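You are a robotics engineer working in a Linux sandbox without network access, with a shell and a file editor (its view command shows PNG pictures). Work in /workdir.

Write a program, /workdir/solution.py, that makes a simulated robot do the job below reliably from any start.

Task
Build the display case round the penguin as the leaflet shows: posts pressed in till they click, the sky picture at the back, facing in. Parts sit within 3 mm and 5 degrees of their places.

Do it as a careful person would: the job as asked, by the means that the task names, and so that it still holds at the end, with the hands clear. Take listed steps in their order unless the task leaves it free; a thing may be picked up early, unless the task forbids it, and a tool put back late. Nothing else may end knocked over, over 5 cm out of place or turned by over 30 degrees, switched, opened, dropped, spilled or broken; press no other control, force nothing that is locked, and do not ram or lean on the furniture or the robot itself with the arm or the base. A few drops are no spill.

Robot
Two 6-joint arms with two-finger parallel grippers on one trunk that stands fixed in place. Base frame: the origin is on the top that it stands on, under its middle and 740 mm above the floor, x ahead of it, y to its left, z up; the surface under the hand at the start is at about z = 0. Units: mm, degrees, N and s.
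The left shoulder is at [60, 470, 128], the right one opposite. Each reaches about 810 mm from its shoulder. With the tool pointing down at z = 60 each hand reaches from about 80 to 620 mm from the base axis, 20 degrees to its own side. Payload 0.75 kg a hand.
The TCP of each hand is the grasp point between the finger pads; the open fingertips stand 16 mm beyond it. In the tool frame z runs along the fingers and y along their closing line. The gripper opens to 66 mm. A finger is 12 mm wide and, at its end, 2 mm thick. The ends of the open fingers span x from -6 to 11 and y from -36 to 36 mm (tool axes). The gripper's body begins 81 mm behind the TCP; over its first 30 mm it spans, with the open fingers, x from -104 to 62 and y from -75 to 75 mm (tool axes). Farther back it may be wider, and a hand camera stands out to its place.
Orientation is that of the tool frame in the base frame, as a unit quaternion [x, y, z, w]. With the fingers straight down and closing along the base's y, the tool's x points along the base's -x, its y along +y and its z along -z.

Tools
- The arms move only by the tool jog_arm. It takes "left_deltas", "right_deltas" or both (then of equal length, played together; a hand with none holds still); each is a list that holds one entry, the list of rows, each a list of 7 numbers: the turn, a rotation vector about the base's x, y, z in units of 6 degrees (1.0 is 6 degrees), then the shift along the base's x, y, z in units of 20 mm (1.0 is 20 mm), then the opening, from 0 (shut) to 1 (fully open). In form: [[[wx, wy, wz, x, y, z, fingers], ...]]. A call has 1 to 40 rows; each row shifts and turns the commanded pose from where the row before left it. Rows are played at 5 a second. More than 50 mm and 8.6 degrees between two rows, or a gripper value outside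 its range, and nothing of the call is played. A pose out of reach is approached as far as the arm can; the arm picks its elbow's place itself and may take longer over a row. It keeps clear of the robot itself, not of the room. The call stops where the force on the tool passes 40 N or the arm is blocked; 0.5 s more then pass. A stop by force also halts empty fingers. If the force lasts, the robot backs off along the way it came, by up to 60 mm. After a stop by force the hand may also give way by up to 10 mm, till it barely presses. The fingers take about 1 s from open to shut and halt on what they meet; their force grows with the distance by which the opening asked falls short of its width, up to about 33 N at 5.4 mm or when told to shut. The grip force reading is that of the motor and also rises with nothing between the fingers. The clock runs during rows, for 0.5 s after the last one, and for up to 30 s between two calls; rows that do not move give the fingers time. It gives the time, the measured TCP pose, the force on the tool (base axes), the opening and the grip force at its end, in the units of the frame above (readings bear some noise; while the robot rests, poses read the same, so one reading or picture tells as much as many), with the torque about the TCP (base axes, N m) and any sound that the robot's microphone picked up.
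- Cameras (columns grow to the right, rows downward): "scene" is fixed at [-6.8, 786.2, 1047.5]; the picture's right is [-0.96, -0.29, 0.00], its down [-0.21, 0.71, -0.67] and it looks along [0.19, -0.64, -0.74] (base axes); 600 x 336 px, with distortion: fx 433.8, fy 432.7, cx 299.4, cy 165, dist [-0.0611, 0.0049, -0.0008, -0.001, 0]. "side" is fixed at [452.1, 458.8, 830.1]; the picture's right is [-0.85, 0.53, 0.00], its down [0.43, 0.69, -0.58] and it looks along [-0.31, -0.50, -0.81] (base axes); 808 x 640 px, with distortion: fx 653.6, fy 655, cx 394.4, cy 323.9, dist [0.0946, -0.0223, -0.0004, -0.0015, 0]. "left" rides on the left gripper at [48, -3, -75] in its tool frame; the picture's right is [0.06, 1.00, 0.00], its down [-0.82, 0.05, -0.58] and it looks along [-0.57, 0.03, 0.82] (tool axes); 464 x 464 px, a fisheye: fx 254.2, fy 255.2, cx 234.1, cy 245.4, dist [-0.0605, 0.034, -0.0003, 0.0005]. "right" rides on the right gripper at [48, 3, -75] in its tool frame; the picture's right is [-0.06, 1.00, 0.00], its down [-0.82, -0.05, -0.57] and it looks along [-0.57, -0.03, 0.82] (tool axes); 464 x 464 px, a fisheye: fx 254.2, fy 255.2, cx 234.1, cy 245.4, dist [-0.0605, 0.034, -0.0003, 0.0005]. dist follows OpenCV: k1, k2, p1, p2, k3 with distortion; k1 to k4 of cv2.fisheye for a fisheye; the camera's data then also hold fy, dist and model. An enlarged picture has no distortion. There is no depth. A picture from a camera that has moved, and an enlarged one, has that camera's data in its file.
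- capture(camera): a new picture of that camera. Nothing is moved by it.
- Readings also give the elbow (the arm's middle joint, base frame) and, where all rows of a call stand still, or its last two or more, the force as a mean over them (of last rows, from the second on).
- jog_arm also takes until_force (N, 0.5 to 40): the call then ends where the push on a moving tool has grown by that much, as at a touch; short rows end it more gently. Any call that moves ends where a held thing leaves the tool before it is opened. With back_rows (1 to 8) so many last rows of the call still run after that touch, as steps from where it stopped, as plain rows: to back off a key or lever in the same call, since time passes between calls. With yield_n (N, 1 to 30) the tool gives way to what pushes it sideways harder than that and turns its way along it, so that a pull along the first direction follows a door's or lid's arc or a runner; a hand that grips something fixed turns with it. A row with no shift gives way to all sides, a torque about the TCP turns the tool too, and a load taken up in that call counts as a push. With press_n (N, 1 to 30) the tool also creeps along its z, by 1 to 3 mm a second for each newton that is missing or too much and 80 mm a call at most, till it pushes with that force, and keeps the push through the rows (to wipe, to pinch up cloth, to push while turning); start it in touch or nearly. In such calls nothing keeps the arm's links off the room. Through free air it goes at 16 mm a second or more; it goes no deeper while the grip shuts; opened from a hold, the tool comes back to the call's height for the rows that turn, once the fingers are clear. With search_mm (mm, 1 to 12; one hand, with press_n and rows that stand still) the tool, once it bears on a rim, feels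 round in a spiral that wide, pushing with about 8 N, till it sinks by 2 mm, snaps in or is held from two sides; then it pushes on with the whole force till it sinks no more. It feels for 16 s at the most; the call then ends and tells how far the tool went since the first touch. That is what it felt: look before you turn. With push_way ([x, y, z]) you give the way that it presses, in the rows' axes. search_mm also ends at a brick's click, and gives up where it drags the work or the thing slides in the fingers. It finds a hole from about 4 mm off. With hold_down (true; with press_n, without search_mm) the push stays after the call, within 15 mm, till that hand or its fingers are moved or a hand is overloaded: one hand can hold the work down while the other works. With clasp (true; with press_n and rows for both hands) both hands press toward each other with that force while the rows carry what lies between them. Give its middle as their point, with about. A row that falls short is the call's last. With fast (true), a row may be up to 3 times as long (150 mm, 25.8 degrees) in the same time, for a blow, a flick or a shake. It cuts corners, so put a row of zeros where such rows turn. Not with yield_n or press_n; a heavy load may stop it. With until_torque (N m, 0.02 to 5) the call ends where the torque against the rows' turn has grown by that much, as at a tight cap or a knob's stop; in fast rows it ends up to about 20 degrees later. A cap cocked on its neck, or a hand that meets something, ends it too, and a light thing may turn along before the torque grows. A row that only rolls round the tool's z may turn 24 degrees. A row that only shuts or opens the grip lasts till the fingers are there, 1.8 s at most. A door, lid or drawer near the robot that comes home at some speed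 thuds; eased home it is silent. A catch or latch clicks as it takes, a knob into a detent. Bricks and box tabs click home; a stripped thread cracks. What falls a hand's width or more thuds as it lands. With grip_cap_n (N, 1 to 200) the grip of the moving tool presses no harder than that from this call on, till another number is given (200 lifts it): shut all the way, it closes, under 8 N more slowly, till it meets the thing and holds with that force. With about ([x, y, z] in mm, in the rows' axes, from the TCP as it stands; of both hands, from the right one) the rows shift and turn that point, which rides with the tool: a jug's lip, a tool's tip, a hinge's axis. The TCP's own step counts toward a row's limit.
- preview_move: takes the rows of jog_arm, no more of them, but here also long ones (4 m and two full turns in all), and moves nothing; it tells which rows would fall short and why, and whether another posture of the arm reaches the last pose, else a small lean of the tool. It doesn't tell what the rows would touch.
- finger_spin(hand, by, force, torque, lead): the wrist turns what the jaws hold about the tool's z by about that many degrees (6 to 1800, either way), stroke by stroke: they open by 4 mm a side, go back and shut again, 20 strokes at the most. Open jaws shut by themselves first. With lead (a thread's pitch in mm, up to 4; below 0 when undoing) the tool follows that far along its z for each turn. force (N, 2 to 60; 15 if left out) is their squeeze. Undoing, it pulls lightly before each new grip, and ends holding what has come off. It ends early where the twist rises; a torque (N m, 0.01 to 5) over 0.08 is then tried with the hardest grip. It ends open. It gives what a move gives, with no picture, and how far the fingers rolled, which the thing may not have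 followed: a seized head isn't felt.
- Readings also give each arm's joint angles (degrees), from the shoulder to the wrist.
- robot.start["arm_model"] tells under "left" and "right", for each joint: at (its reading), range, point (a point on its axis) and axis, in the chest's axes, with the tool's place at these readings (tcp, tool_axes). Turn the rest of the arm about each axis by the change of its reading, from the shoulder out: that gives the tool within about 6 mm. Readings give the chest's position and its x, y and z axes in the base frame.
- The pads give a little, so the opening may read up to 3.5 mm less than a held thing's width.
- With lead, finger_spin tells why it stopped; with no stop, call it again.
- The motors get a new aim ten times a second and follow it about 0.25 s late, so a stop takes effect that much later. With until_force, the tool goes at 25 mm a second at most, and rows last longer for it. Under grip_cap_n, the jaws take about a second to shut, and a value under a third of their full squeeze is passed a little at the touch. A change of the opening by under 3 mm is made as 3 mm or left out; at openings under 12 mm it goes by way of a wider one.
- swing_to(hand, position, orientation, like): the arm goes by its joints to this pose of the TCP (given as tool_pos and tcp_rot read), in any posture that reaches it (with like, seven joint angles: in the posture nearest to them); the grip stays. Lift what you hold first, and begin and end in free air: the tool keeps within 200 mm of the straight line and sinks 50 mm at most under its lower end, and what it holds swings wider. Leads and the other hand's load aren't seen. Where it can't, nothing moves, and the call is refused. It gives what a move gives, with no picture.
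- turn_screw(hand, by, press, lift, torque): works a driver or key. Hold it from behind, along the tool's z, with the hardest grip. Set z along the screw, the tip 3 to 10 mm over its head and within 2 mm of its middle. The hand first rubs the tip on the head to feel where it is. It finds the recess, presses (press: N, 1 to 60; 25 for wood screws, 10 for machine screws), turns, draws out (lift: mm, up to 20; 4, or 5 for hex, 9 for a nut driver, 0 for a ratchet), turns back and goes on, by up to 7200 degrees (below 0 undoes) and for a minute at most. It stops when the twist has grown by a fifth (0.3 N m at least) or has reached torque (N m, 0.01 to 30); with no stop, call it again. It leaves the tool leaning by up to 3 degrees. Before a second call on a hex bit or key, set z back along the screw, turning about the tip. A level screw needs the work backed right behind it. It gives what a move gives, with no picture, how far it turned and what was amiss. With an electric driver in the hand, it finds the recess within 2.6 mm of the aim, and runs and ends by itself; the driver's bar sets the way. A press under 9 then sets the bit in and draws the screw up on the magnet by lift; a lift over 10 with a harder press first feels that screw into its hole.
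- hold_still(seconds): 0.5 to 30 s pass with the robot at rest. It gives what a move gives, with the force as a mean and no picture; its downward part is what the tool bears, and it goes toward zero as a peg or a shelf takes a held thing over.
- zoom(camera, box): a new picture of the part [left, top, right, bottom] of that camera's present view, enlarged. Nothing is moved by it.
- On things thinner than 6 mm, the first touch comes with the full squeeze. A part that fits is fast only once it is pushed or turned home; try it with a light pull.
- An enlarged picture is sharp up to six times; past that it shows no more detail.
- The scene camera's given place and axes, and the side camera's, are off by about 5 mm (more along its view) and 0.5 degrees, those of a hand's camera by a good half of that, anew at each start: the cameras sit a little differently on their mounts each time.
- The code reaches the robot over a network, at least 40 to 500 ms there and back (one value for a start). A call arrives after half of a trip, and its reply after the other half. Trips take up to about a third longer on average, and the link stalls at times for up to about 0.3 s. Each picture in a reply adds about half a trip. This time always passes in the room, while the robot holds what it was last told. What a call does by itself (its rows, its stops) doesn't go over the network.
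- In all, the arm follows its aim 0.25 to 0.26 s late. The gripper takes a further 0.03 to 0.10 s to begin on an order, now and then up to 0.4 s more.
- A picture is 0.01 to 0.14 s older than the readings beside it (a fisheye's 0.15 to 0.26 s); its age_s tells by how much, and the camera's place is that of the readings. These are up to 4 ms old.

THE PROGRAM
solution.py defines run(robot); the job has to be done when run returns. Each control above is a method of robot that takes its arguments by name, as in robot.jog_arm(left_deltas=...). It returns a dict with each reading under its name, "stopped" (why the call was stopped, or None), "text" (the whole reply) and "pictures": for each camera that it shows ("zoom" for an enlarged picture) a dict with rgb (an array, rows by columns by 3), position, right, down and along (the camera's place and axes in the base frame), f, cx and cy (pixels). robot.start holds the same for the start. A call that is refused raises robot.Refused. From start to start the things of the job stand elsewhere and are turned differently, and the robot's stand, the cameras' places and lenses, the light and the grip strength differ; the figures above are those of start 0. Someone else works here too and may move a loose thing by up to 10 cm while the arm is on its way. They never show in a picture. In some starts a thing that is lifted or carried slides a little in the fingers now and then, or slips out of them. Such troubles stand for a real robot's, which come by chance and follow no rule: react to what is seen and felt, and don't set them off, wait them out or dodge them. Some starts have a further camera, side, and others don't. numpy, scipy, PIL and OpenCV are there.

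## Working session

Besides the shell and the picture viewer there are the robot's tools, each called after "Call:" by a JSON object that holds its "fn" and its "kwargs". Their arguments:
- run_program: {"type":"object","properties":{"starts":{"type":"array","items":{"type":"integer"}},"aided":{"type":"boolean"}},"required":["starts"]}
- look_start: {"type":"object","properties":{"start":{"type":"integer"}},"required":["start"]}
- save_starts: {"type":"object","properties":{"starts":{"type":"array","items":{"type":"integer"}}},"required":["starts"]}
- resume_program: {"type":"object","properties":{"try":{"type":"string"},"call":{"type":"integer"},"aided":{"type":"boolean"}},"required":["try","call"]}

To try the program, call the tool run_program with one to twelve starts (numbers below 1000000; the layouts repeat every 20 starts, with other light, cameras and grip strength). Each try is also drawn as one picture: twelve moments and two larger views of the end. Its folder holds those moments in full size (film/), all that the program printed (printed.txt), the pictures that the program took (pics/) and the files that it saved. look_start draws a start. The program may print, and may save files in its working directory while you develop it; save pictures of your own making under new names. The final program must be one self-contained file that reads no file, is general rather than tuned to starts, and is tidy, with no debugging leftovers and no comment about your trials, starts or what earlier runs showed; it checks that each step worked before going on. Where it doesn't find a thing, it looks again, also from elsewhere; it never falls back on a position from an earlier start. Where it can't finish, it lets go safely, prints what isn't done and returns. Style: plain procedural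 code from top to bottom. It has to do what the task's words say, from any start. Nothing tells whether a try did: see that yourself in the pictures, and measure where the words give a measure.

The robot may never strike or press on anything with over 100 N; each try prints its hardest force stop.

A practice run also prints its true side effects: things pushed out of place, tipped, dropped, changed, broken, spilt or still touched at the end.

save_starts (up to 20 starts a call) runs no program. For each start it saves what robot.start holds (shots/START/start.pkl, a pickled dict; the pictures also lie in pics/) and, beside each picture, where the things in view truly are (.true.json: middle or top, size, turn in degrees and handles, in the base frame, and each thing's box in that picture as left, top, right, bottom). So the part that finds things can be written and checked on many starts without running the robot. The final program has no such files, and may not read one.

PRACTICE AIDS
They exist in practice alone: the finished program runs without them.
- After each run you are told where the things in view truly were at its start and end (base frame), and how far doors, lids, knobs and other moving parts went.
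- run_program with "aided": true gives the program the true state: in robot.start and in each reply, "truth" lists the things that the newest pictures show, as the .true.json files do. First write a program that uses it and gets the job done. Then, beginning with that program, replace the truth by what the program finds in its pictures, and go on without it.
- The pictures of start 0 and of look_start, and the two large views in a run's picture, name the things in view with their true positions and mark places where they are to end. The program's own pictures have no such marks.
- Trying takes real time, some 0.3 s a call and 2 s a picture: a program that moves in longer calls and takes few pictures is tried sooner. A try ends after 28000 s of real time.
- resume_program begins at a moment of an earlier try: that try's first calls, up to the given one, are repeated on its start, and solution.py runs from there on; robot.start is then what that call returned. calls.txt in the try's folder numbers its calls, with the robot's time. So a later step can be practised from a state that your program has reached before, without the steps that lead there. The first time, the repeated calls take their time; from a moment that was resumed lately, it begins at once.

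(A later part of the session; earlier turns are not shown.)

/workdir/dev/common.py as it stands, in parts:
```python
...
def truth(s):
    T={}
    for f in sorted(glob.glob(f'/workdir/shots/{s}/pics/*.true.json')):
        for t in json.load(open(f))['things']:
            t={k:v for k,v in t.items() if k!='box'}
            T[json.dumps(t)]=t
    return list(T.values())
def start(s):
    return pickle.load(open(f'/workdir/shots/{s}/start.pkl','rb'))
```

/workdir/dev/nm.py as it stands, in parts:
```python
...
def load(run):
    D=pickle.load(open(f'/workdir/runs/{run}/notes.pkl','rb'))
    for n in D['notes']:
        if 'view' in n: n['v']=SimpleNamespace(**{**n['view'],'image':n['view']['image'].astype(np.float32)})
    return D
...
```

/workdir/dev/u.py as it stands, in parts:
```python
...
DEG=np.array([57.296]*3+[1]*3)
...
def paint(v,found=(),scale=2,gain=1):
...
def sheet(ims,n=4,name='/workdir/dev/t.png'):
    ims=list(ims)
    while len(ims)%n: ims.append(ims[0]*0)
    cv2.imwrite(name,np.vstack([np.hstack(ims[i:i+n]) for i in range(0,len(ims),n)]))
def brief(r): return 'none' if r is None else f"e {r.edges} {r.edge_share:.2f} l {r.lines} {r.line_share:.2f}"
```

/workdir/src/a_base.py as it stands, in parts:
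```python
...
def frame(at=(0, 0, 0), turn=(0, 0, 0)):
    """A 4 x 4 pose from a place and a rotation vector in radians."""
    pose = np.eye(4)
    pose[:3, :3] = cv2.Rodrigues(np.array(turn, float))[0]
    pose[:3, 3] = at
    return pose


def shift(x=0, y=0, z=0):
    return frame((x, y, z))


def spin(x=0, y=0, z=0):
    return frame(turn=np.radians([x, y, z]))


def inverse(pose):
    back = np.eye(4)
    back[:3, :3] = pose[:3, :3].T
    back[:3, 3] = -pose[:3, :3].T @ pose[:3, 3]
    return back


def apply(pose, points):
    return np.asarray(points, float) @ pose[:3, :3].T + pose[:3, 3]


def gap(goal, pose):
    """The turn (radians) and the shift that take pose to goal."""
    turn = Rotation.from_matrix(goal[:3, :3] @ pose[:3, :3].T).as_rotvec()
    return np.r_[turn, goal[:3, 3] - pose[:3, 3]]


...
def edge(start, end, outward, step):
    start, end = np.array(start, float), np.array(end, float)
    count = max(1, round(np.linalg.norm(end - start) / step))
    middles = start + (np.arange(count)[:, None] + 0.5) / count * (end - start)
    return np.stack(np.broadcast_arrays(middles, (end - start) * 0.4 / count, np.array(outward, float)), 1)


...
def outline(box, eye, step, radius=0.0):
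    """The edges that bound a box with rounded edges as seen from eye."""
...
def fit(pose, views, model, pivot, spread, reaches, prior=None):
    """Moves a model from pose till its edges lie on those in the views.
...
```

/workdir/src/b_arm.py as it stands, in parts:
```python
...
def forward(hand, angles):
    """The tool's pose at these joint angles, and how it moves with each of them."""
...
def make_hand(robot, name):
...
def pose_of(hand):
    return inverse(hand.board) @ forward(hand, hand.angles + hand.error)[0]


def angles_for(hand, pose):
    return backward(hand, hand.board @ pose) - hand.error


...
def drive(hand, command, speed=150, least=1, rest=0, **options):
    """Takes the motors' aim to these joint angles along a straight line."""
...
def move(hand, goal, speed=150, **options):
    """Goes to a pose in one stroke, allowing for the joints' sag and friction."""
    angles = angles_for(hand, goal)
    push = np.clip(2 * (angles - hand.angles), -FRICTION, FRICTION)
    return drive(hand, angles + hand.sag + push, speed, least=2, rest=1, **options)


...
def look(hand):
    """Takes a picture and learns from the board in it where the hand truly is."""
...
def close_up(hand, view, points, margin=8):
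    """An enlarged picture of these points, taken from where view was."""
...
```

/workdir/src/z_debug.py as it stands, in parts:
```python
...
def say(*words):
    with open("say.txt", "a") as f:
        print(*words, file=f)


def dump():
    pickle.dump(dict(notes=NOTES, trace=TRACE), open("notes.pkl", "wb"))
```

```bash
cd /workdir; cat src/b_arm.py src/z_debug.py src/x1.py; cat dev/u.py dev/nm.py dev/common.py
```

```text
# ---------------------------------------------------------------- the arms
# A hand's true pose in the board's frame is its joint readings, corrected by what its camera
# last saw, run through the arm's model.

JOINTS = [0, 1, 3, 4, 5, 6]
FRICTION = np.radians([0.17, 0.75, 0.4, 0.2, 0.25, 0.18])


def forward(hand, angles):
    """The tool's pose at these joint angles, and how it moves with each of them."""
    chain, axes, points = np.eye(4), [], []
    for axis, point, turn in zip(hand.axes, hand.points, angles - hand.zero):
        axes.append(chain[:3, :3] @ axis)
        points.append(apply(chain, point))
        chain = chain @ frame(point, axis * turn) @ shift(*-point)
    tool = chain @ hand.tool
    return tool, np.c_[axes, np.cross(axes, tool[:3, 3] - points)].T


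def backward(hand, pose):
    """The joint angles, near the present ones, that put the tool at this pose."""
    angles = hand.angles.copy()
    for _ in range(40):
        tool, jacobian = forward(hand, angles)
        step = np.linalg.solve(jacobian, gap(pose, tool))
        angles += step * min(1, 0.3 / (np.abs(step).max() + 1e-12))
        if np.abs(step).max() < 1e-6:
            return angles
    raise Trouble(f"a place is out of the {hand.name} hand's reach")


def read_pose(reply, name):
    pose = shift(*reply[name + "_tool_pos"])
    pose[:3, :3] = Rotation.from_quat(reply[name + "_tcp_rot"]).as_matrix()
    return pose


def take_readings(hand, reply):
    hand.angles = np.radians(reply[hand.name + "_joint angles"])[JOINTS]
    hand.angles = backward(hand, read_pose(reply, hand.name))
    hand.width = reply[hand.name + "_gripper_width"]
    hand.force = np.array(reply[hand.name + "_wrist_force"])
    hand.clock = reply["clock"]


def make_hand(robot, name):
    start = robot.start
    model, chest = start["arm_model"][name], np.array(start["chest position"])
    tool = shift(*(model["tcp"] + chest))
    tool[:3, :3] = Rotation.from_matrix(np.transpose(model["tool_axes"])).as_matrix()
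    axes = np.array(model["axis"])[JOINTS]
    hand = SimpleNamespace(
        robot=robot, name=name, tool=tool, zero=np.radians(model["at"])[JOINTS],
        axes=axes / np.linalg.norm(axes, axis=1)[:, None], points=np.array(model["point"])[JOINTS] + chest,
        mount=inverse(read_pose(start, name)) @ make_view(start["pictures"][name]).given,
        board=shift(300), error=np.zeros(6), sag=np.zeros(6), opening=1.0)
    take_readings(hand, start)
    hand.command = hand.angles.copy()
    return hand


def pose_of(hand):
    return inverse(hand.board) @ forward(hand, hand.angles + hand.error)[0]


def angles_for(hand, pose):
    return backward(hand, hand.board @ pose) - hand.error


def play(hand, rows, **options):
    """Plays rows of (turn in radians, shift in mm) and keeps track of the motors' aim."""
    rows = [[*map(float, np.degrees(row[:3]) / 6), *map(float, row[3:] / 20), hand.opening] for row in rows]
    reply = hand.robot.jog_arm(**{hand.name + "_deltas": [rows]}, **options)
    take_readings(hand, reply)
    if reply["stopped"] or "press_n" in options:
        hand.command = hand.angles + hand.sag
    return reply


def drive(hand, command, speed=150, least=1, rest=0, **options):
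    """Takes the motors' aim to these joint angles along a straight line."""
    way = gap(forward(hand, command)[0], forward(hand, hand.command)[0])
    span = max(np.linalg.norm(way[3:]), 250 * np.linalg.norm(way[:3]))
    count = max(least, int(np.ceil(5 * span / speed)))
    shares = np.ones(count) if count < 5 else np.r_[0.4, 0.8, np.ones(count - 3), 0.7, 0.4, 0.2]
    rows = [way * share / shares.sum() for share in shares] + [np.zeros(6)] * rest
    hand.command = command
    for first in range(0, len(rows), 40):
        reply = play(hand, rows[first:first + 40], **options)
        if reply["stopped"]:
            return reply["stopped"]
    lag = hand.command - hand.angles
    hand.sag = np.clip(hand.sag, lag - FRICTION, lag + FRICTION)
    return None


def move(hand, goal, speed=150, **options):
    """Goes to a pose in one stroke, allowing for the joints' sag and friction."""
    angles = angles_for(hand, goal)
    push = np.clip(2 * (angles - hand.angles), -FRICTION, FRICTION)
    return drive(hand, angles + hand.sag + push, speed, least=2, rest=1, **options)


def settle(hand, goal, within, tries, point=(0, 0, 0), turn=0.4):
    """Works a point of the tool to its place at the goal pose; tells whether it got there.

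    within holds the misses allowed across and along the vertical, in mm, and turn that in degrees.
    """
    for attempt in range(tries + 1):
        pose = pose_of(hand)
        miss = gap(goal @ shift(*point), pose @ shift(*point))
        twist = np.degrees(np.linalg.norm(miss[:3]))
        TRACE.append(("settle", hand.clock, miss * [57.3, 57.3, 57.3, 1, 1, 1], np.degrees(hand.command - hand.angles), np.degrees(hand.sag)))
        if np.linalg.norm(miss[3:5]) <= within[0] and abs(miss[5]) <= within[1] and twist <= turn:
            return True
        if attempt == tries:
            return False
        miss[:3] *= max(0, 1 - 0.4 * turn / (twist + 1e-9))
        miss[5] -= np.clip(miss[5], -0.4 * within[1], 0.4 * within[1])
        place = apply(pose, point)
        error = angles_for(hand, frame(place + miss[3:], miss[:3]) @ shift(*-place) @ pose) - hand.angles
        push = np.clip(4 * error, -FRICTION, FRICTION)
        if drive(hand, hand.angles + error + hand.sag + push, 60, least=2):
            raise Trouble(f"the {hand.name} hand met something")
        hand.sag += 0.25 * np.clip(error, -FRICTION / 4, FRICTION / 4)


def grip(hand, width, rows=4):
    hand.opening = width / 66
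    play(hand, [np.zeros(6)] * rows)


def snapshot(hand):
    view = make_view(hand.robot.capture(camera=hand.name)["pictures"][hand.name])
    view.pose = pose_of(hand) @ hand.mount
    return view


def look(hand):
    """Takes a picture and learns from the board in it where the hand truly is."""
    view = snapshot(hand)
    board = find_board(view, 0)
    note("look", hand, view, board)
    if board is None:
        return None
    view.pose = inverse(board.pose) @ view.pose
    hand.error = backward(hand, hand.board @ view.pose @ inverse(hand.mount)) - hand.angles
    return view


def close_up(hand, view, points, margin=8):
    """An enlarged picture of these points, taken from where view was."""
    pixels = pixels_of(view, points)
    size = np.array(view.image.shape[1::-1])
    half = min(max(np.ptp(pixels, axis=0).max() / 2 + margin, size.min() / 12), size.min() / 2 - 1)
    middle = np.clip((pixels.min(0) + pixels.max(0)) / 2, half, size - half)
    box = [int(round(side)) for side in (*(middle - half), *(middle + half))]
    enlarged = make_view(hand.robot.zoom(camera=hand.name, box=box)["pictures"]["zoom"])
    enlarged.pose = view.pose @ inverse(view.given) @ enlarged.given
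    note("zoom", hand, enlarged)
    return enlarged


def calibrate(hand):
    """Finds how the camera sits beside the fingers and where the board lies."""
    view = snapshot(hand)
    view.pose, view.black = hand.mount, -1
    fingers = fit(np.eye(4), [view], finger_model(hand.width), np.zeros(3), (0.3, 0.3, 0.3, 4, 4, 4),
                  (8, 8, 6, 4, 3, 2, 1.5))
    hand.mount = inverse(fingers.pose) @ hand.mount
    view.pose, view.black = pose_of(hand) @ hand.mount, 40
    board = find_board(view, 108)
    note("calibrate", hand, view, board)
    if board is None or fingers.edge_share < 0.75:
        return False
    camera = inverse(board.pose) @ view.pose
    x, y, _ = (hand.board @ view.pose)[:3, 3] - camera[:3, 3]
    hand.board = shift(x, y)
    hand.error = backward(hand, hand.board @ camera @ inverse(hand.mount)) - hand.angles
    return True


import pickle
np.set_printoptions(precision=2, suppress=True, linewidth=170)
TRACE = []
NOTES = []
HANDS = {}


def note(tag, hand, view=None, result=None, **more):
    entry = dict(tag=tag, hand=hand.name, clock=hand.clock, pose=pose_of(hand), mount=hand.mount, width=hand.width, **more)
    if view is not None:
        entry["view"] = {**vars(view), "image": view.image.astype(np.uint8)}
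    if result is not None:
        entry["result"] = {k: v for k, v in vars(result).items() if k != "found"}
    NOTES.append(entry)


def say(*words):
    with open("say.txt", "a") as f:
        print(*words, file=f)


def dump():
    pickle.dump(dict(notes=NOTES, trace=TRACE), open("notes.pkl", "wb"))


def show(tag, hand, goal):
    say(tag, hand.clock, gap(goal, pose_of(hand)) * [57.3, 57.3, 57.3, 1, 1, 1], 'F', hand.force, 'w', hand.width)


def run(robot):
    try:
        job(robot)
    finally:
        dump()


def job(robot):
    left, right = make_hand(robot, "left"), make_hand(robot, "right")
    say(calibrate(left), calibrate(right), left.board[:3, 3], right.board[:3, 3])
    move(right, aim((-90, -230, 250), 30, 10))
    move(right, aim((-70, -200, 200), 55, 30))
    hold = aim((0, 0, 95), -90, 40) @ shift(z=-10)
    post = shift(80, 290, 9)
    move(left, aim((40, 250, 250), -45, 20))
    move(left, shift(0, 30, 70) @ post @ hold)
    for tag, off in (("far", (0, 30, 70)), ("near", (0, 25, 25)), ("at", (0, 0, 0))):
        goal = shift(*off) @ post @ hold
        if tag == "at":
            grip(left, 40)
        if tag != "far":
            move(left, goal, 60)
        show(tag, left, goal)
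        view = look(left)
        show(tag, left, goal)
        settle(left, goal, (0.6, 1.5) if tag == "at" else (2, 3), 12)
        show(tag, left, goal)
    view = look(left)
    close_up(left, view, [(80, 290, 25), (80, 290, 100)])
    show('before', left, goal)
    grip(left, 14, 5)
    grip(left, 0, 4)
    show('after', left, goal)
    view = look(left)
    show('after', left, goal)
    close_up(left, view, [(80, 290, 25), (80, 290, 100)])
    held = inverse(pose_of(left)) @ post
    move(left, shift(z=40) @ goal, 40)
    show('lift', left, shift(z=40) @ goal)
    view = look(left)
    close_up(left, view, apply(pose_of(left) @ held, [(0, 0, 0), (0, 0, 90)]))
    move(left, shift(z=150) @ goal)
    socket = shift(52, -52, 31)
    move(left, shift(z=128) @ socket @ inverse(held))
    for z in (40, 12, 3):
        goal = shift(z=z) @ socket @ inverse(held)
        move(left, goal, 60)
        show(z, left, goal)
        view = look(left)
        show(z, left, goal)
        settle(left, goal, (0.25, 0.7) if z == 3 else (1, 2), 25, held[:3, 3])
        show(z, left, goal)
    view = look(left)
    show(z, left, goal)
    close_up(left, view, [(40, -52, 31), (64, -52, 31)])
    close_up(left, view, [(52, -52, 31), (52, -52, 120)])
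    view = look(right)
    close_up(right, view, [(40, -52, 31), (64, -52, 31)])
    close_up(right, view, [(52, -52, 100), (52, -52, 170)])
    pickle.dump((held, [{k: v for k, v in vars(h).items() if k != 'robot'} for h in (left, right)]), open('state.pkl', 'wb'))
    reply = play(left, [np.zeros(6)] * 3, press_n=25, search_mm=3, push_way=[0, 0, -1])
    say(reply['text'])
    view = look(left)
    show('in', left, socket @ inverse(held))
    close_up(left, view, [(52, -52, 31), (52, -52, 120)])
    view = look(right)
    close_up(right, view, [(40, -52, 31), (64, -52, 31)])
    close_up(right, view, [(52, -52, 100), (52, -52, 170)])
import sys,pickle,time,os
sys.path[:0]=['/workdir/src','/workdir/dev']
import a_base
from a_base import *
from common import *
np.set_printoptions(precision=2,suppress=True,linewidth=170)
DEG=np.array([57.296]*3+[1]*3)
def toolT(r,h):
    T=shift(*r[h+'_tool_pos']); T[:3,:3]=Rotation.from_quat(r[h+'_tcp_rot']).as_matrix(); return T
def paint(v,found=(),scale=2,gain=1):
    im=cv2.resize(np.clip(v.image[:,:,::-1]*gain,0,255).astype(np.uint8),None,fx=scale,fy=scale,interpolation=cv2.INTER_CUBIC).copy()
    for kind,o,w in found:
        if w is not v: continue
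        for q,off in zip(o[5],o[2]):
            a=(q[:2]+.5)*scale-.5
            if np.isnan(off): cv2.circle(im,tuple(int(x) for x in a*8),8,(0,0,255),-1,cv2.LINE_AA,3)
            else:
                cv2.line(im,tuple(int(x) for x in a*8),tuple(int(x) for x in (a+q[2:]*off*scale)*8),(0,255,255),1,cv2.LINE_AA,3); cv2.circle(im,tuple(int(x) for x in a*8),8,(0,255,0),-1,cv2.LINE_AA,3)
    return im
def sheet(ims,n=4,name='/workdir/dev/t.png'):
    ims=list(ims)
    while len(ims)%n: ims.append(ims[0]*0)
    cv2.imwrite(name,np.vstack([np.hstack(ims[i:i+n]) for i in range(0,len(ims),n)]))
def brief(r): return 'none' if r is None else f"e {r.edges} {r.edge_share:.2f} l {r.lines} {r.line_share:.2f}"
"""montage of notes: run [filter] [first] [last]"""
from u import *
def load(run):
    D=pickle.load(open(f'/workdir/runs/{run}/notes.pkl','rb'))
    for n in D['notes']:
        if 'view' in n: n['v']=SimpleNamespace(**{**n['view'],'image':n['view']['image'].astype(np.float32)})
    return D
if __name__=='__main__':
    N=load(sys.argv[1])['notes']; I=eval(sys.argv[2]) if len(sys.argv)>2 else range(len(N)); ims=[]
    for i in I:
        n=N[i]
        if 'v' not in n: continue
        im=paint(n['v'],scale=1); cv2.putText(im,f"{i%len(N)} {n['tag']} {n['hand'][0]} {n['clock']:.0f}",(5,20),0,.6,(0,0,255),2); ims.append(im)
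    sheet(ims)
import json,glob,pickle,numpy as np
def truth(s):
    T={}
    for f in sorted(glob.glob(f'/workdir/shots/{s}/pics/*.true.json')):
        for t in json.load(open(f))['things']:
            t={k:v for k,v in t.items() if k!='box'}
            T[json.dumps(t)]=t
    return list(T.values())
def start(s):
    return pickle.load(open(f'/workdir/shots/{s}/start.pkl','rb'))
```

View /workdir/start0/pics/000_side.png

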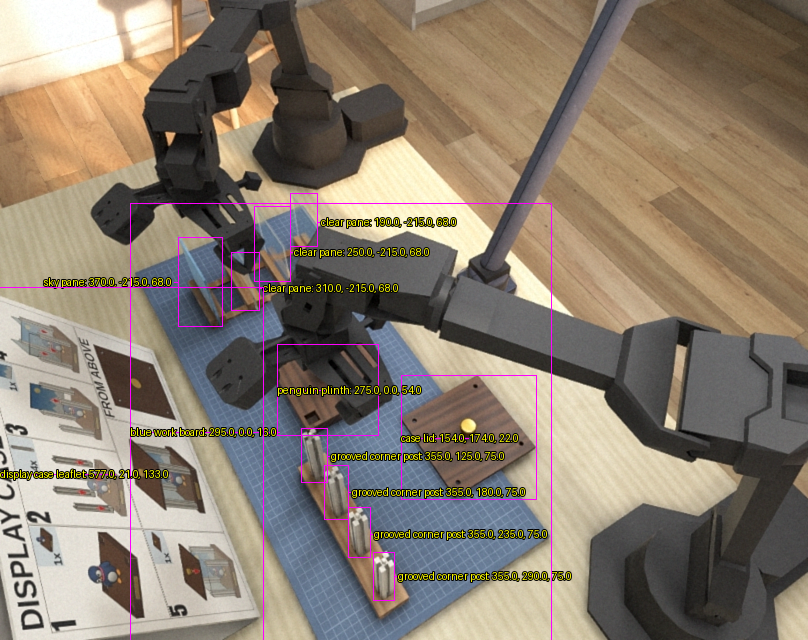

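```bash
cd /workdir/runs/011_start15; ls . pics film; cat say.txt; cat calls.txt | tail -50 | cut -c1-200; cd /workdir/dev; python3 nm.py 011_start15 'range(-12,0)'
```

```text
.:
calls.txt
film
film.png
notes.pkl
pics
printed.txt
say.txt
solution.py
state.pkl

film:
00_0s.png
01_9s.png
02_24s.png
03_30s.png
04_36s.png
05_47s.png
06_52s.png
07_63s.png
08_69s.png
09_75s.png
10_103s.png
11_106s.png

pics:
000_left.json
000_left.png
000_right.json
000_right.png
000_scene.json
000_scene.png
000_side.json
000_side.png
001_left.json
001_left.png
002_right.json
002_right.png
009_left.json
009_left.png
013_left.json
013_left.png
017_left.json
017_left.png
023_left.json
023_left.png
024_zoom.json
024_zoom.png
028_left.json
028_left.png
029_zoom.json
029_zoom.png
031_left.json
031_left.png
032_zoom.json
032_zoom.png
038_left.json
038_left.png
045_left.json
045_left.png
050_left.json
050_left.png
080_left.json
080_left.png
081_zoom.json
081_zoom.png
082_zoom.json
082_zoom.png
083_right.json
083_right.png
084_zoom.json
084_zoom.png
085_zoom.json
085_zoom.png
088_left.json
088_left.png
089_zoom.json
089_zoom.png
090_right.json
090_right.png
091_zoom.json
091_zoom.png
092_zoom.json
092_zoom.png
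True True [277.47   0.05   0.  ] [278.17   2.35   0.  ]
far 16.1 [-0.24 -2.75  0.19  4.92 -1.26  6.47] F [-3.   0.5  0.9] w 66.1
far 16.1 [ 0.15 -2.67  0.09  4.14 -3.36  7.42] F [-3.   0.5  0.9] w 66.1
far 18.3 [-0.02  0.07  0.3  -0.51  0.88  0.88] F [ 1.9  0.8 -0.9] w 66.1
near 20.5 [0.   0.01 0.36 0.48 0.55 0.88] F [0.8 1.  1. ] w 66.1
near 20.5 [-0.08 -0.02  0.33  0.35  0.66  0.77] F [0.8 1.  1. ] w 66.1
near 20.5 [-0.08 -0.02  0.33  0.35  0.66  0.77] F [0.8 1.  1. ] w 66.1
at 25.2 [-0.29 -0.22  0.29  1.35 -0.76  0.01] F [ 1.4 -0.5  1.5] w 40.0
at 25.2 [-0.21 -0.23  0.39  1.66 -0.6   0.14] F [ 1.4 -0.5  1.5] w 40.0
at 30.6 [ 0.11  0.3  -0.07 -0.35  0.36 -0.46] F [ 3.6 -0.9 -1.2] w 40.0
before 30.6 [ 0.1   0.21 -0.08 -0.54  0.38 -0.55] F [ 3.6 -0.9 -1.2] w 40.0
after 35.9 [ 0.04 -0.22 -0.09  0.96 -0.1  -0.65] F [ 3.  -0.2  0. ] w 15.1
after 35.9 [-0.04 -0.17 -0.04  0.86 -0.08 -0.54] F [ 3.  -0.2  0. ] w 15.1
lift 39.9 [ 0.21 -0.18 -0.1  -0.15 -0.28 -1.65] F [-0.3 -0.1 -3.1] w 15.1
40 49.3 [ 0.07 -0.12  0.31  0.89  1.03  1.37] F [ 2.6 -4.6  0.7] w 15.1
40 49.3 [0.32 0.04 0.32 3.94 1.95 0.87] F [ 2.6 -4.6  0.7] w 15.1
40 53.4 [ 0.22 -0.12  0.12 -0.05  0.59 -1.34] F [ 1.5 -2.  -0.5] w 15.1
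12 55.0 [-0.35 -0.34  0.33  1.82 -1.21  3.64] F [0.2 1.  1.1] w 15.1
12 55.0 [-0.25 -0.37  0.31  1.45 -1.14  3.79] F [0.2 1.  1.1] w 15.1
12 57.1 [-0.18 -0.2   0.08 -0.44 -0.21  1.27] F [-2.2  1.9 -0.9] w 15.1
3 58.3 [ 0.33  0.16  0.01 -0.02  0.44 -1.11] F [ 0.7 -0.7  2.2] w 15.1
3 58.3 [ 0.28  0.11  0.02 -0.15  0.35 -0.99] F [ 0.7 -0.7  2.2] w 15.1
3 83.1 [-0.07 -0.11 -0.07  0.27  0.37  0.71] F [-1.2  1.7 -2.6] w 15.1
3 83.1 [-0.11 -0.09 -0.04  0.18  0.48  0.88] F [-1.2  1.7 -2.6] w 15.1
clock: 103.4
left_tool_pos: [326.5, -43.0, 131.3]
left_tcp_rot: [0.656, 0.666, -0.252, 0.25]
left_wrist_force: [-1.9, 1.9, 7.2]
left_mean force: [0.47, -0.16, 8.48]
left_moment: [-0.32, -0.2, 0.05]
left_gripper_width: 15.1
left_grasp_force: 29.9
left_joint angles: [55.0, 24.7, 0.0, 83.7, 35.2, 41.1, -54.9]
left_elbow: [163.0, 323.2, 375.9]
right_tool_pos: [204.9, -208.5, 197.4]
right_tcp_rot: [-0.39, 0.884, 0.14, 0.218]
right_wrist_force: [-0.2, 0.8, 0.0]
right_mean force: [0.1, 0.18, -0.01]
right_moment: [-0.04, 0.02, 0.0]
right_gripper_width: 66.1
right_grasp_force: 0.0
right_joint angles: [63.2, -29.6, 0.0, 128.8, -4.3, 51.2, 17.3]
right_elbow: [17.3, -555.9, 417.9]
left joints allow a turn about the tool's z of: [120.0, -230.0]
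the left tool went since the first touch: [-1.5, 5.3, -2.7]
chest position: [-0.1, 0.1, 127.9]
chest axes: [[1.0, 0.0, 0.0001], [0.0, 1.0, 0.0], [-0.0001, 0.0, 1.0]]
in 103.4 [ 2.26  1.16  0.11  0.1  -2.77  3.14] F [-1.9  1.9  7.2] w 15.1
29 46.7 s jog_arm
30 49.3 s jog_arm
31 49.4 s capture
32 50.5 s jog_arm
33 51.5 s jog_arm
34 52.4 s jog_arm
35 53.4 s jog_arm
36 55.0 s jog_arm
37 55.0 s capture
38 56.1 s jog_arm
39 57.1 s jog_arm
40 58.3 s jog_arm
41 58.4 s capture
42 59.4 s jog_arm
43 60.4 s jog_arm
44 61.4 s jog_arm
45 62.4 s jog_arm
46 63.4 s jog_arm
47 64.3 s jog_arm
48 65.3 s jog_arm
49 66.3 s jog_arm
50 67.3 s jog_arm
51 68.2 s jog_arm
52 69.2 s jog_arm
53 70.2 s jog_arm
54 71.2 s jog_arm
55 72.2 s jog_arm
56 73.2 s jog_arm
57 74.2 s jog_arm
58 75.2 s jog_arm
59 76.2 s jog_arm
60 77.2 s jog_arm
61 78.2 s jog_arm
62 79.2 s jog_arm
63 80.1 s jog_arm
64 81.1 s jog_arm
65 82.1 s jog_arm
66 83.1 s jog_arm
67 83.1 s capture
68 83.3 s zoom
69 83.4 s zoom
70 83.5 s capture
71 85.1 s zoom
72 85.2 s zoom
73 103.4 s jog_arm
74 103.5 s capture
75 103.7 s zoom
76 103.8 s capture
77 105.3 s zoom
78 105.4 s zoom
```

View /workdir/dev/t.png

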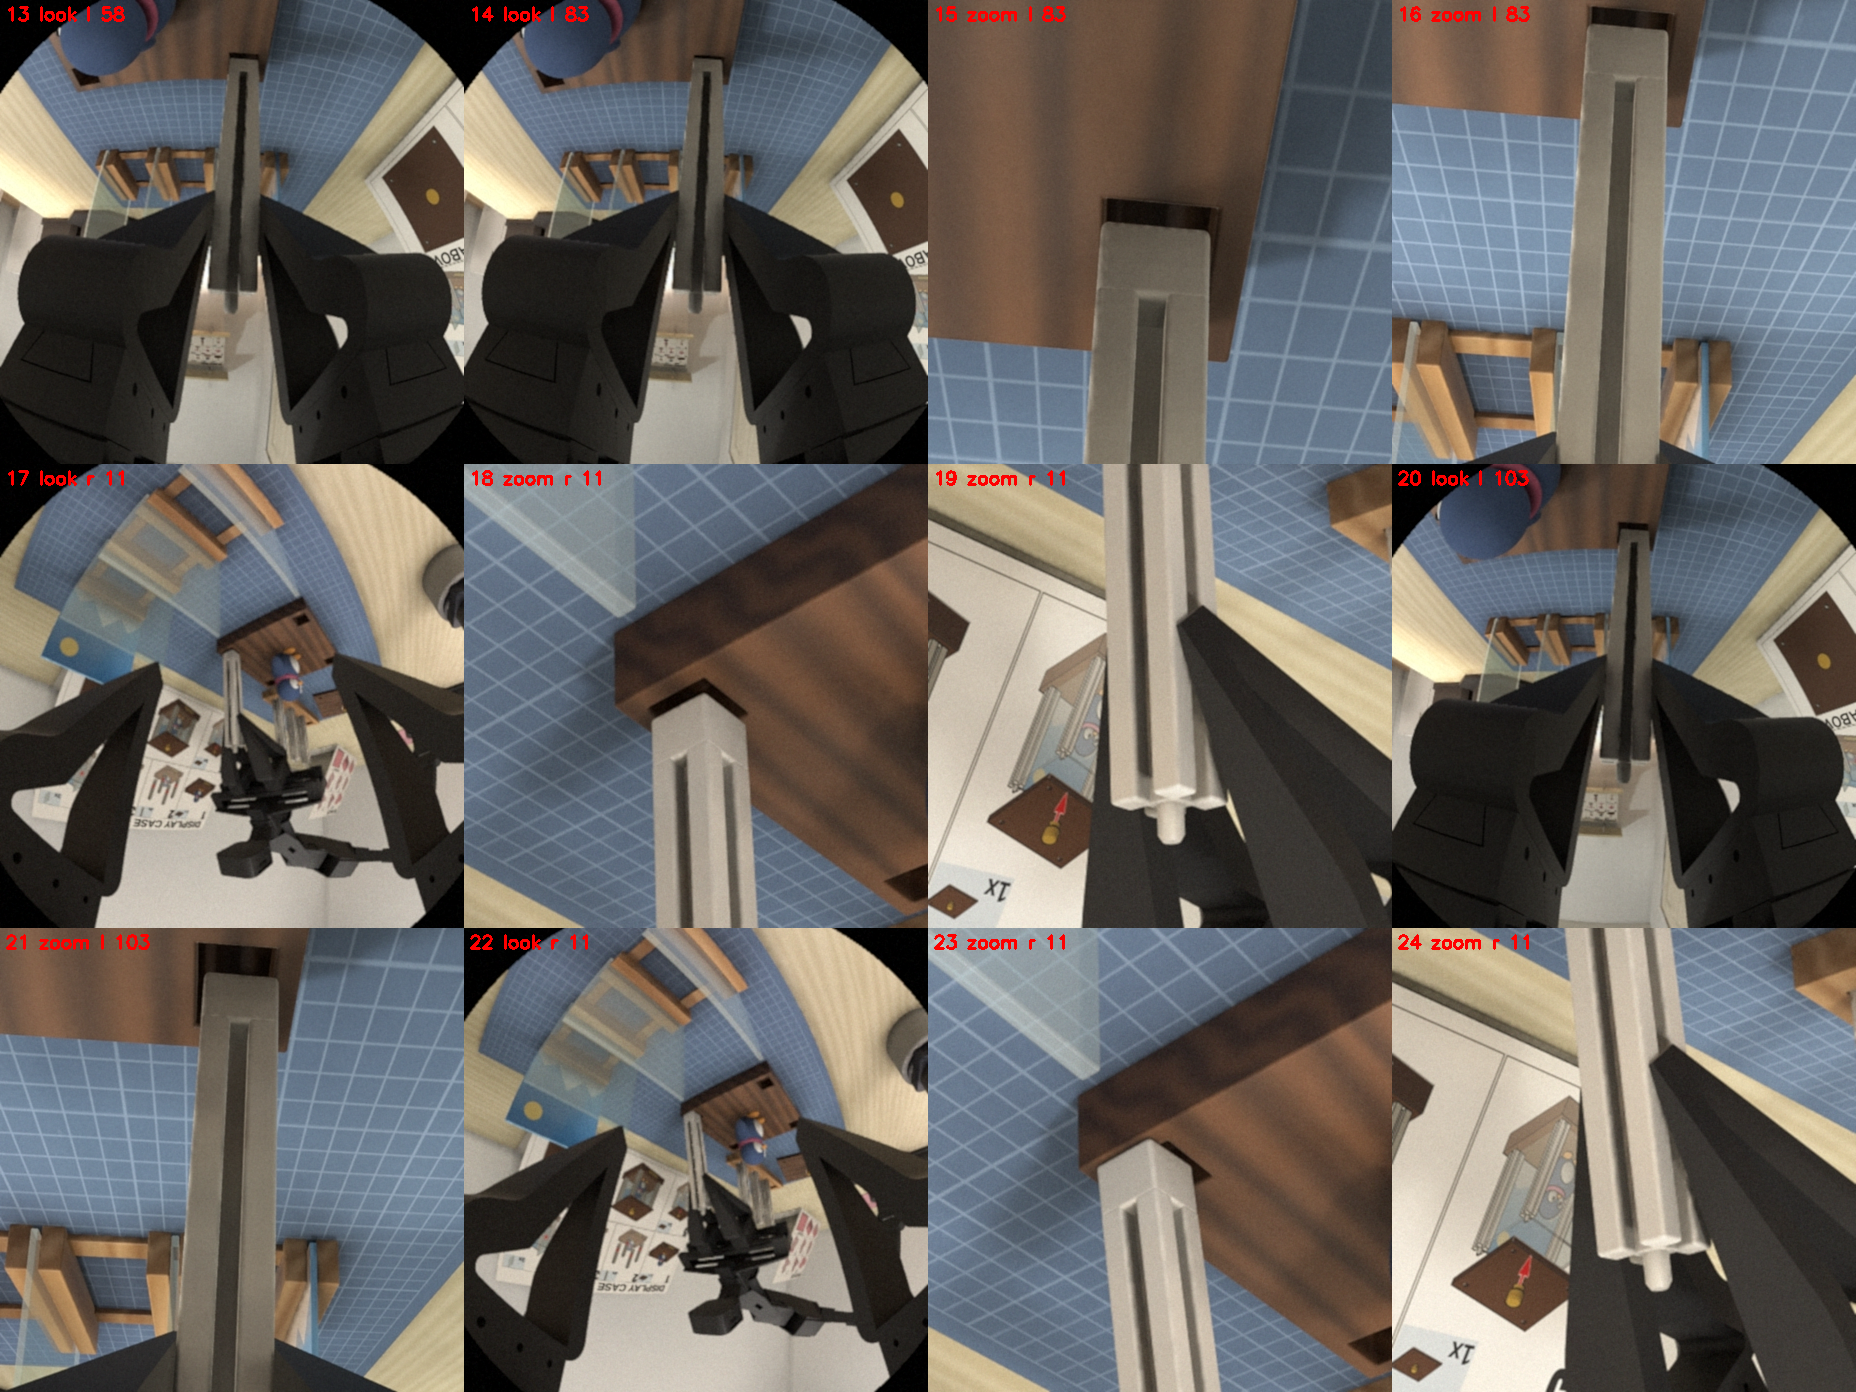

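```bash
cd /workdir; cat dev/e10.py | head -90; ls runs/010_start15 runs/009_start1; python3 -c "
import pickle
R=pickle.load(open('runs/010_start15/rec.pkl','rb'))
print(type(R),len(R)); print(R[5] if isinstance(R,list) else R.keys())
"
```

```text
def run(robot):
    init(robot); t0=time.time(); S=robot.start
    P=np.array([t['centre'] for t in robot.start['truth'] if t['name']=='penguin plinth'][0]); P[2]=0
    A={h:arm(S,h) for h in ('left','right')}
    def upd(r): LAST.update({a:b for a,b in r.items() if a!='pictures'})
    def qread(h): return ik(A[h],toolT(LAST,h),np.radians(LAST[h+'_joint angles'])[JJ])
    cur={}; REC=[]
    def play(h,offs,tag=''):
        C=np.eye(4); C[:3,:3],C[:3,3]=CMD[h]; q=ik(A[h],C,np.radians(LAST[h+'_joint angles'])[JJ])
        Ts=[fk(A[h],q+np.radians(o))[0] for o in [cur.get(h,np.zeros(6))]+list(offs)]
        rows=[[*map(float,dif(b,a)*DEG/[6,6,6,20,20,20]),1] for a,b in zip(Ts,Ts[1:])]
        upd(robot.jog_arm(**{h+'_deltas':[rows]})); cur[h]=offs[-1]
        o=np.degrees(qread(h)-q)
        REC.append(dict(h=h,tag=tag,q=q,offs=np.array(offs),o=o,t=LAST['clock'],T=toolT(LAST,h),ang=LAST[h+'_joint angles'],F=LAST[h+'_wrist_force'],M=LAST[h+'_moment']))
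        return o
    go(robot,'right',toolR(45,0),[230,-330,300])
    go(robot,'left',toolR(-45,0),P+[0,150,260])
    sg=np.array([1,-1,1,1,1,1.]); Z=np.zeros(6); rng=np.random.default_rng(1)
    for h,R,p in [('left',toolR(-90,35),[52,-52,190]),('left',toolR(-45,0),[-20,280,280]),('right',toolR(90,20),[52,0,237])]:
        go(robot,h,R,P+p+[0,0,15]); go(robot,h,R,P+p,step=3)
        if p[2]==280: continue
        C=np.eye(4); C[:3,:3],C[:3,3]=CMD[h]; q=ik(A[h],C,np.radians(LAST[h+'_joint angles'])[JJ]); J=fk(A[h],q)[1]
        o=Z.copy(); cart=lambda d:np.degrees(np.linalg.solve(J,np.r_[0,0,0,d]))
        for tag,step,n,m in [('sh',np.array([0,.04,0,0,0,0]),16,1),('sh5',np.array([0,.04,0,0,0,0]),6,5),('z',cart([0,0,-.3]),20,1),('z5',cart([0,0,-.3]),8,5),('x',cart([.2,0,0]),24,1),('-x',cart([-.2,0,0]),24,1),('y',cart([0,.2,0]),24,1),('-y',cart([0,-.2,0]),24,1),('up',cart([0,0,1]),8,5)]:
            for i in range(n):
                play(h,[o+step*(k+1) for k in range(m)],tag); o=o+step*m
        play(h,[o/2,Z])
    pickle.dump(REC,open('rec.pkl','wb'))
runs/009_start1:
calls.txt
film
film.png
pics
printed.txt
solution.py

runs/010_start15:
calls.txt
film
film.png
pics
printed.txt
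rec.pkl
solution.py
<class 'list'> 310
{'h': 'left', 'tag': 'sh', 'q': array([ 0.99053179,  0.46421755,  1.1600029 ,  0.3772815 ,  1.02138149,
       -0.69778341]), 'offs': array([[0.  , 0.24, 0.  , 0.  , 0.  , 0.  ]]), 'o': array([-0.2719726 ,  0.52808072, -0.62649328,  0.89862093,  1.02931021,
       -0.49246128]), 't': 15.7, 'T': array([[-2.79675980e-03,  9.99827138e-01, -1.83812766e-02,
         3.26500000e+02],
       [ 8.21210211e-01, -8.19243786e-03, -5.70566976e-01,
        -5.20000000e+01],
       [-5.70618934e-01, -1.66906308e-02, -8.21045343e-01,
         1.88400000e+02],
       [ 0.00000000e+00,  0.00000000e+00,  0.00000000e+00,
         1.00000000e+00]]), 'ang': [56.5, 27.2, 0.0, 65.7, 22.5, 59.7, -40.5], 'F': [0.0, -0.2, 1.2], 'M': [0.12, 0.02, -0.06]}
```

```bash
cd /workdir/dev; cat > k1.py <<'E'
from u import *
import importlib
src=open('/workdir/src/a_base.py').read()+open('/workdir/src/b_arm.py').read()
exec(src)
for run in ('010_start15','010_start4'):
  s=int(run.split('start')[1])
  R=pickle.load(open(f'/workdir/runs/{run}/rec.pkl','rb'))
  for h in ('left','right'):
    hand=make_hand(SimpleNamespace(start=start(s)),h)
    L=[];T=[]
    for r in R:
        if r['h']!=h: continue
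        q=r['q']+np.radians(r['o'])
        J=forward(hand,q)[1]
        tau=J.T@np.r_[np.array(r['M']),np.array(r['F'])/1000]
        L.append(np.radians(r['offs'][-1]-r['o'])); T.append(tau)
    L=np.array(L);T=np.array(T)
    print(run,h)
    for j in range(6):
        A=np.c_[L[:,j],np.ones(len(L))]; c=np.linalg.lstsq(A,T[:,j],rcond=None)[0]
        print(j,'K',c[0].round(1),'off',c[1].round(2),'sd tau',T[:,j].std().round(3),'res',(T[:,j]-A@c).std().round(3),'lag sd deg',np.degrees(L[:,j].std()).round(2), 'mean',np.degrees(L[:,j].mean()).round(2))
E
python3 k1.py
```

```text
010_start15 left
0 K -40.5 off 0.3 sd tau 0.353 res 0.347 lag sd deg 0.09 mean 0.35
1 K -21.7 off -0.28 sd tau 0.624 res 0.599 lag sd deg 0.46 mean -0.37
2 K -102.9 off -0.39 sd tau 0.962 res 0.628 lag sd deg 0.41 mean -0.17
3 K 11.8 off 0.24 sd tau 0.112 res 0.109 lag sd deg 0.12 mean -1.1
4 K 81.6 off 0.99 sd tau 0.58 res 0.481 lag sd deg 0.23 mean -0.69
5 K 2.6 off -0.04 sd tau 0.023 res 0.022 lag sd deg 0.17 mean 0.76
010_start15 right
0 K -21.1 off 0.09 sd tau 0.306 res 0.301 lag sd deg 0.15 mean 0.26
1 K 14.4 off 0.22 sd tau 0.537 res 0.528 lag sd deg 0.39 mean -1.04
2 K -65.7 off 1.79 sd tau 1.009 res 0.898 lag sd deg 0.4 mean 1.47
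3 K 3.7 off 0.06 sd tau 0.107 res 0.107 lag sd deg 0.09 mean -1.08
4 K 87.1 off 2.53 sd tau 0.7 res 0.583 lag sd deg 0.25 mean -1.57
5 K -0.9 off 0.0 sd tau 0.018 res 0.018 lag sd deg 0.16 mean 0.21
010_start4 left
0 K -52.4 off 0.31 sd tau 0.394 res 0.38 lag sd deg 0.11 mean 0.36
1 K -30.5 off -0.4 sd tau 0.635 res 0.583 lag sd deg 0.48 mean -0.24
2 K -116.5 off -0.88 sd tau 0.968 res 0.631 lag sd deg 0.36 mean -0.32
3 K 17.6 off 0.4 sd tau 0.119 res 0.108 lag sd deg 0.17 mean -1.25
4 K 99.1 off 0.43 sd tau 0.576 res 0.496 lag sd deg 0.17 mean -0.28
5 K 1.9 off -0.04 sd tau 0.022 res 0.021 lag sd deg 0.17 mean 0.97
010_start4 right
0 K -36.4 off 0.08 sd tau 0.337 res 0.323 lag sd deg 0.15 mean 0.18
1 K 42.9 off 0.92 sd tau 0.616 res 0.553 lag sd deg 0.36 mean -1.34
2 K -149.8 off 4.3 sd tau 1.211 res 0.86 lag sd deg 0.33 mean 1.69
3 K -6.6 off -0.12 sd tau 0.105 res 0.104 lag sd deg 0.09 mean -0.98
4 K 150.9 off 4.28 sd tau 0.874 res 0.73 lag sd deg 0.18 mean -1.65
5 K -1.5 off -0.01 sd tau 0.022 res 0.022 lag sd deg 0.17 mean -0.3
```

```bash
cd /workdir/dev; python3 - <<'E'
from u import *
print(json.dumps([t for t in truth(4) if 'post' in t['name']][:1]+[t for t in truth(4) if 'lid' in t['name'] or 'sky' in t['name']],indent=0)[:1500].replace('\n',' '))
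E
cat ../runs/011_start15/printed.txt | cut -c1-600 | head -20
cat > t27.py <<'E'
from nm import *
N=load('011_start15')['notes']
st=pickle.load(open('/workdir/runs/011_start15/state.pkl','rb')); held=st[0]
def post_model(eye,reach):
    body=outline((-8,-8,0,8,8,124),eye,4,0.6)
    body=body[body[:,0,2]<70]
    gro=[]
    for k in range(4):
        T=spin(z=90*k); e=apply(inverse(T),eye)
        if e[0]>20:
            for s in (1,-1):
                g=edge((8,2*s,16),(8,2*s,70),(0,s,0),4)
                gro.append(g@T[:3,:3].T)
    return [("any",body),("dark",np.concatenate(gro))]
P0=N[14]['pose']@held
print('prior',gap(P0,shift(52,-52,31))*DEG)
for name,idx in (('own',[15,16]),('own wide',[14]),('obs',[18]),('both',[15,16,18])):
    V=[N[i]['v'] for i in idx]
    for v in V: v.black=-1
    r=fit(P0,V,post_model,P0[:3,3],(2,2,2,3,3,3),(3,2,1.2,0.8,0.6))
    print(name,gap(r.pose,shift(52,-52,31))*DEG,r.doubt,brief(r))
sheet([paint(v,r.found,2) for v in V],3)
E
python3 t27.py
```

```text
[ { "name": "grooved corner post", "centre": [ 355.0, 290.0, 75.0 ], "size": [ 16.0, 16.0, 131.0 ], "yaw": -90.0, "tilt": 0, "foot_top_z": [ 9.0, 140.0 ] }, { "name": "sky pane", "centre": [ 370.0, -215.0, 68.0 ], "size": [ 96.0, 3.0, 109.0 ], "yaw": -90.0, "tilt": 0, "foot_top_z": [ 13.0, 122.0 ] }, { "name": "case lid", "centre": [ 247.0, 302.0, 22.0 ], "size": [ 132.0, 132.0, 26.0 ], "yaw": 169.0, "tilt": 0, "foot_top_z": [ 9.0, 35.0 ] } ]
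prior [ 0.07  0.11  0.07 -0.46 -0.24  2.29]
own [ 0.13 -0.21  0.29 -0.58  0.35  3.08] [0.72 0.07 0.75 0.11 0.42 0.59] e 104 0.99 l 0 0.00
own wide [ 1.96  0.07  0.93 -0.81  0.77  3.28] [1.17 0.14 1.43 0.22 0.8  1.15] e 65 0.98 l 0 0.00
obs [-0.32  0.19  0.83  1.39  1.83  1.18] [0.98 0.73 0.44 0.57 0.75 0.72] e 61 0.78 l 0 0.00
both [ 0.42 -0.26  2.9  -0.2   0.01  2.9 ] [0.17 0.06 0.3  0.05 0.08 0.1 ] e 155 0.84 l 0 0.00
```

View /workdir/dev/t.png

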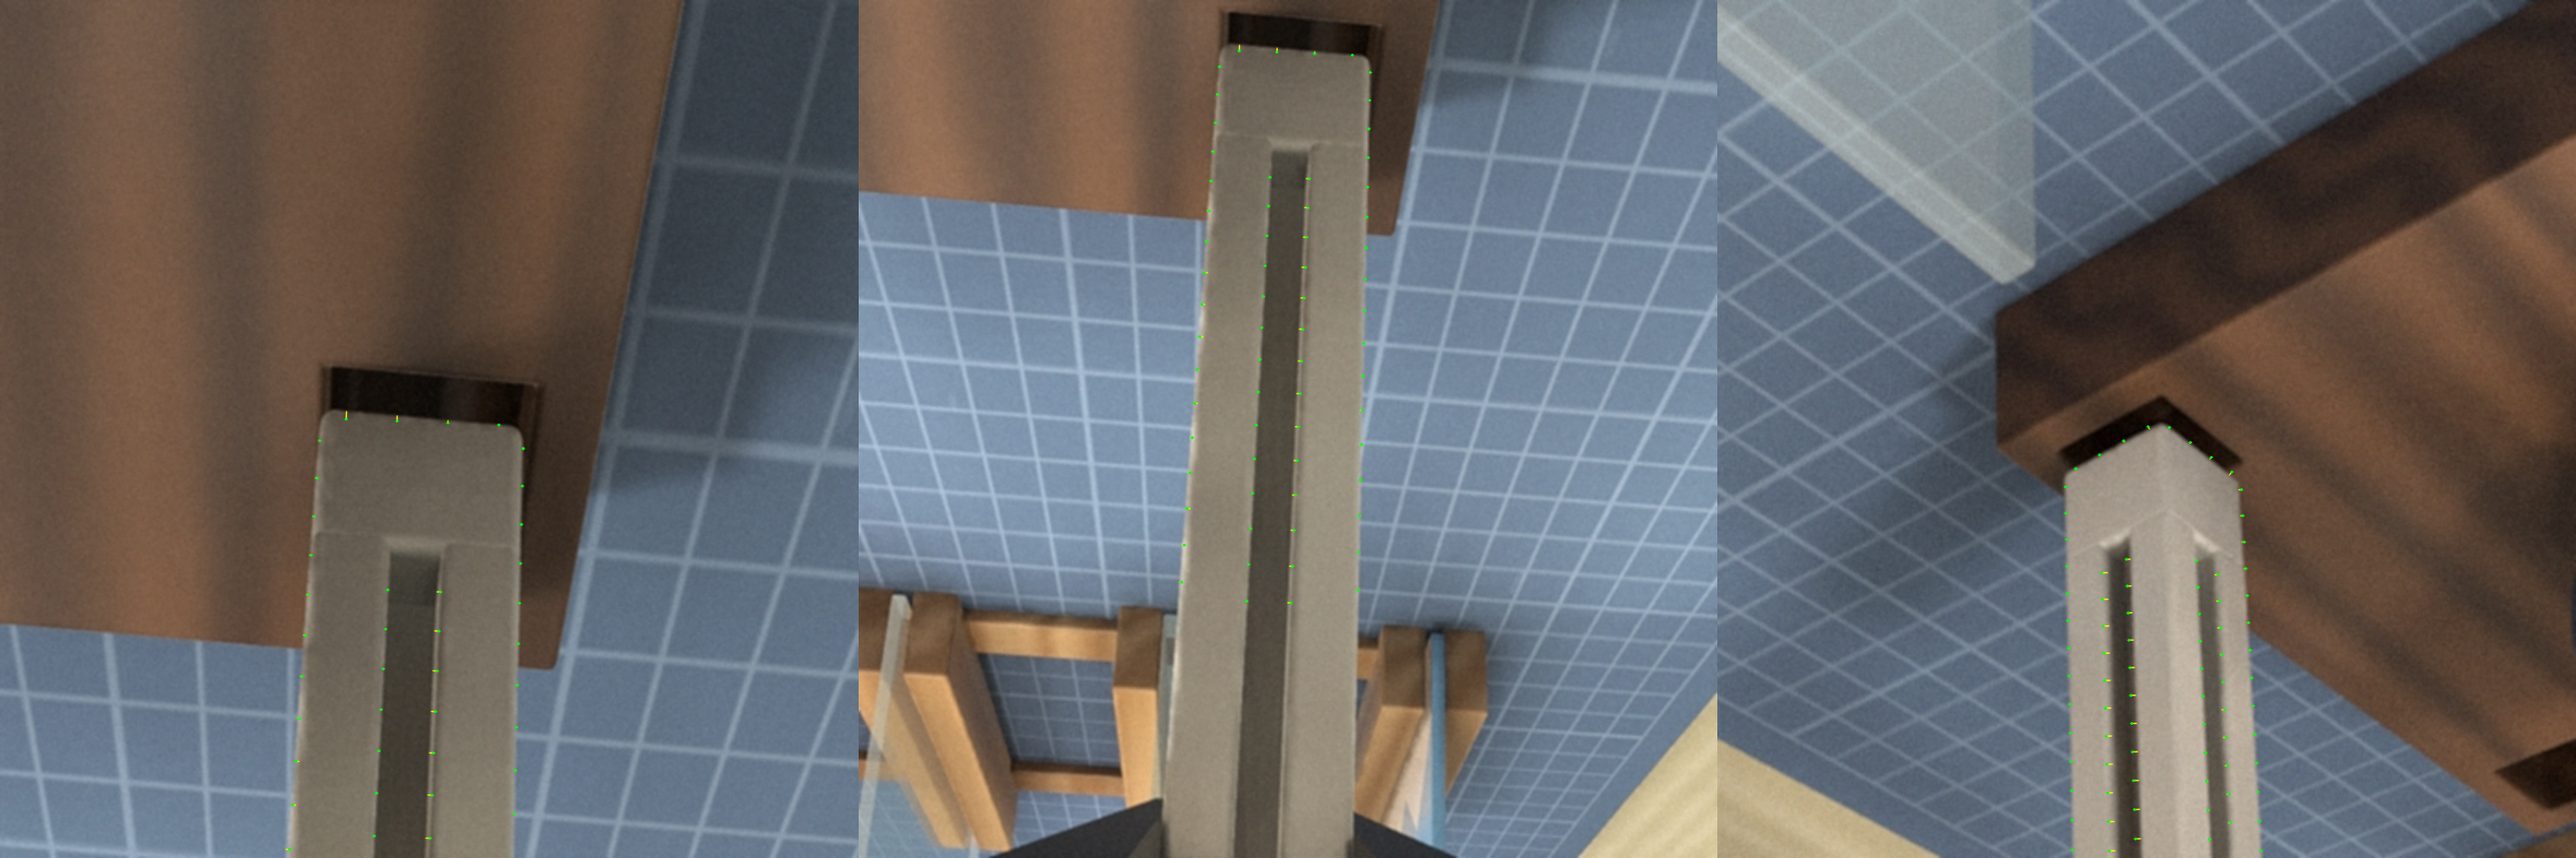

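```bash
cd /workdir/src; cat > x2.py <<'E'


def restore(robot, path):
    held, states = pickle.load(open(path, 'rb'))
    return held, [SimpleNamespace(robot=robot, **s) for s in states]


def nudge(hand, step, point, rows=1):
    """Moves the aim by a turn about a board point and a shift."""
    now = inverse(hand.board) @ forward(hand, hand.command + hand.error)[0]
    place = apply(now, point)
    goal = frame(place + step[3:], step[:3]) @ shift(*-place) @ now
    return drive(hand, angles_for(hand, goal), 60, least=rows)


def run(robot):
    try:
        job(robot)
    finally:
        dump()


def job(robot):
    held, (left, right) = restore(robot, '/workdir/runs/011_start15/state.pkl')
    socket = shift(52, -52, 31)
    D = np.array([57.3] * 3 + [1] * 3)
    rv = look(right)

    def log(tag):
        reply = left.reply
        say(f"{tag:8}", gap(pose_of(left) @ held, socket) * D, 'lag', np.degrees(left.command - left.angles), 'F', left.force, reply['left_moment'], [v for k, v in reply.items() if 'sound' in k or 'hear' in k])

    def toward(goal, gain, dz, tag):
        miss = gap(goal, pose_of(left) @ held)
        step = gain * miss
        step[3:5] = np.clip(step[3:5], -1, 1)
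        step[5] = dz
        nudge(left, step, held[:3, 3], 2)
        log(tag)

    def pic():
        close_up(right, rv, [(40, -52, 31), (64, -52, 31)])

    entry = socket @ shift(-1.5, 1.5, 0) @ spin(x=4, y=4)
    move(left, shift(z=18) @ entry @ inverse(held), 40)
    log('up')
    look(left)
    log('up')
    for i in range(14):
        toward(entry, 0.5, -2, 'down')
        if gap(pose_of(left) @ held, socket)[5] < 1.6:
            break
    pic()
    for i in range(3):
        toward(entry, 0, -1.5, 'load')
    pic()
    for i in range(10):
        nudge(left, np.array([0, 0, 0, 0.6, -0.5, -0.5]), held[:3, 3], 2)
        log('slide')
        if gap(pose_of(left) @ held, socket)[5] < -2:
            break
    pic()
    for i in range(16):
        toward(socket, 0.3, -2, 'in')
        if i % 5 == 0:
            pic()
    say(left.reply['text'])
E
sed -i 's/    hand.clock = reply\["clock"\]/    hand.clock = reply["clock"]\n    hand.reply = reply/' b_arm.py
cat a_base.py b_arm.py z_debug.py x2.py > ../solution.py
```

```text
(no output)
```

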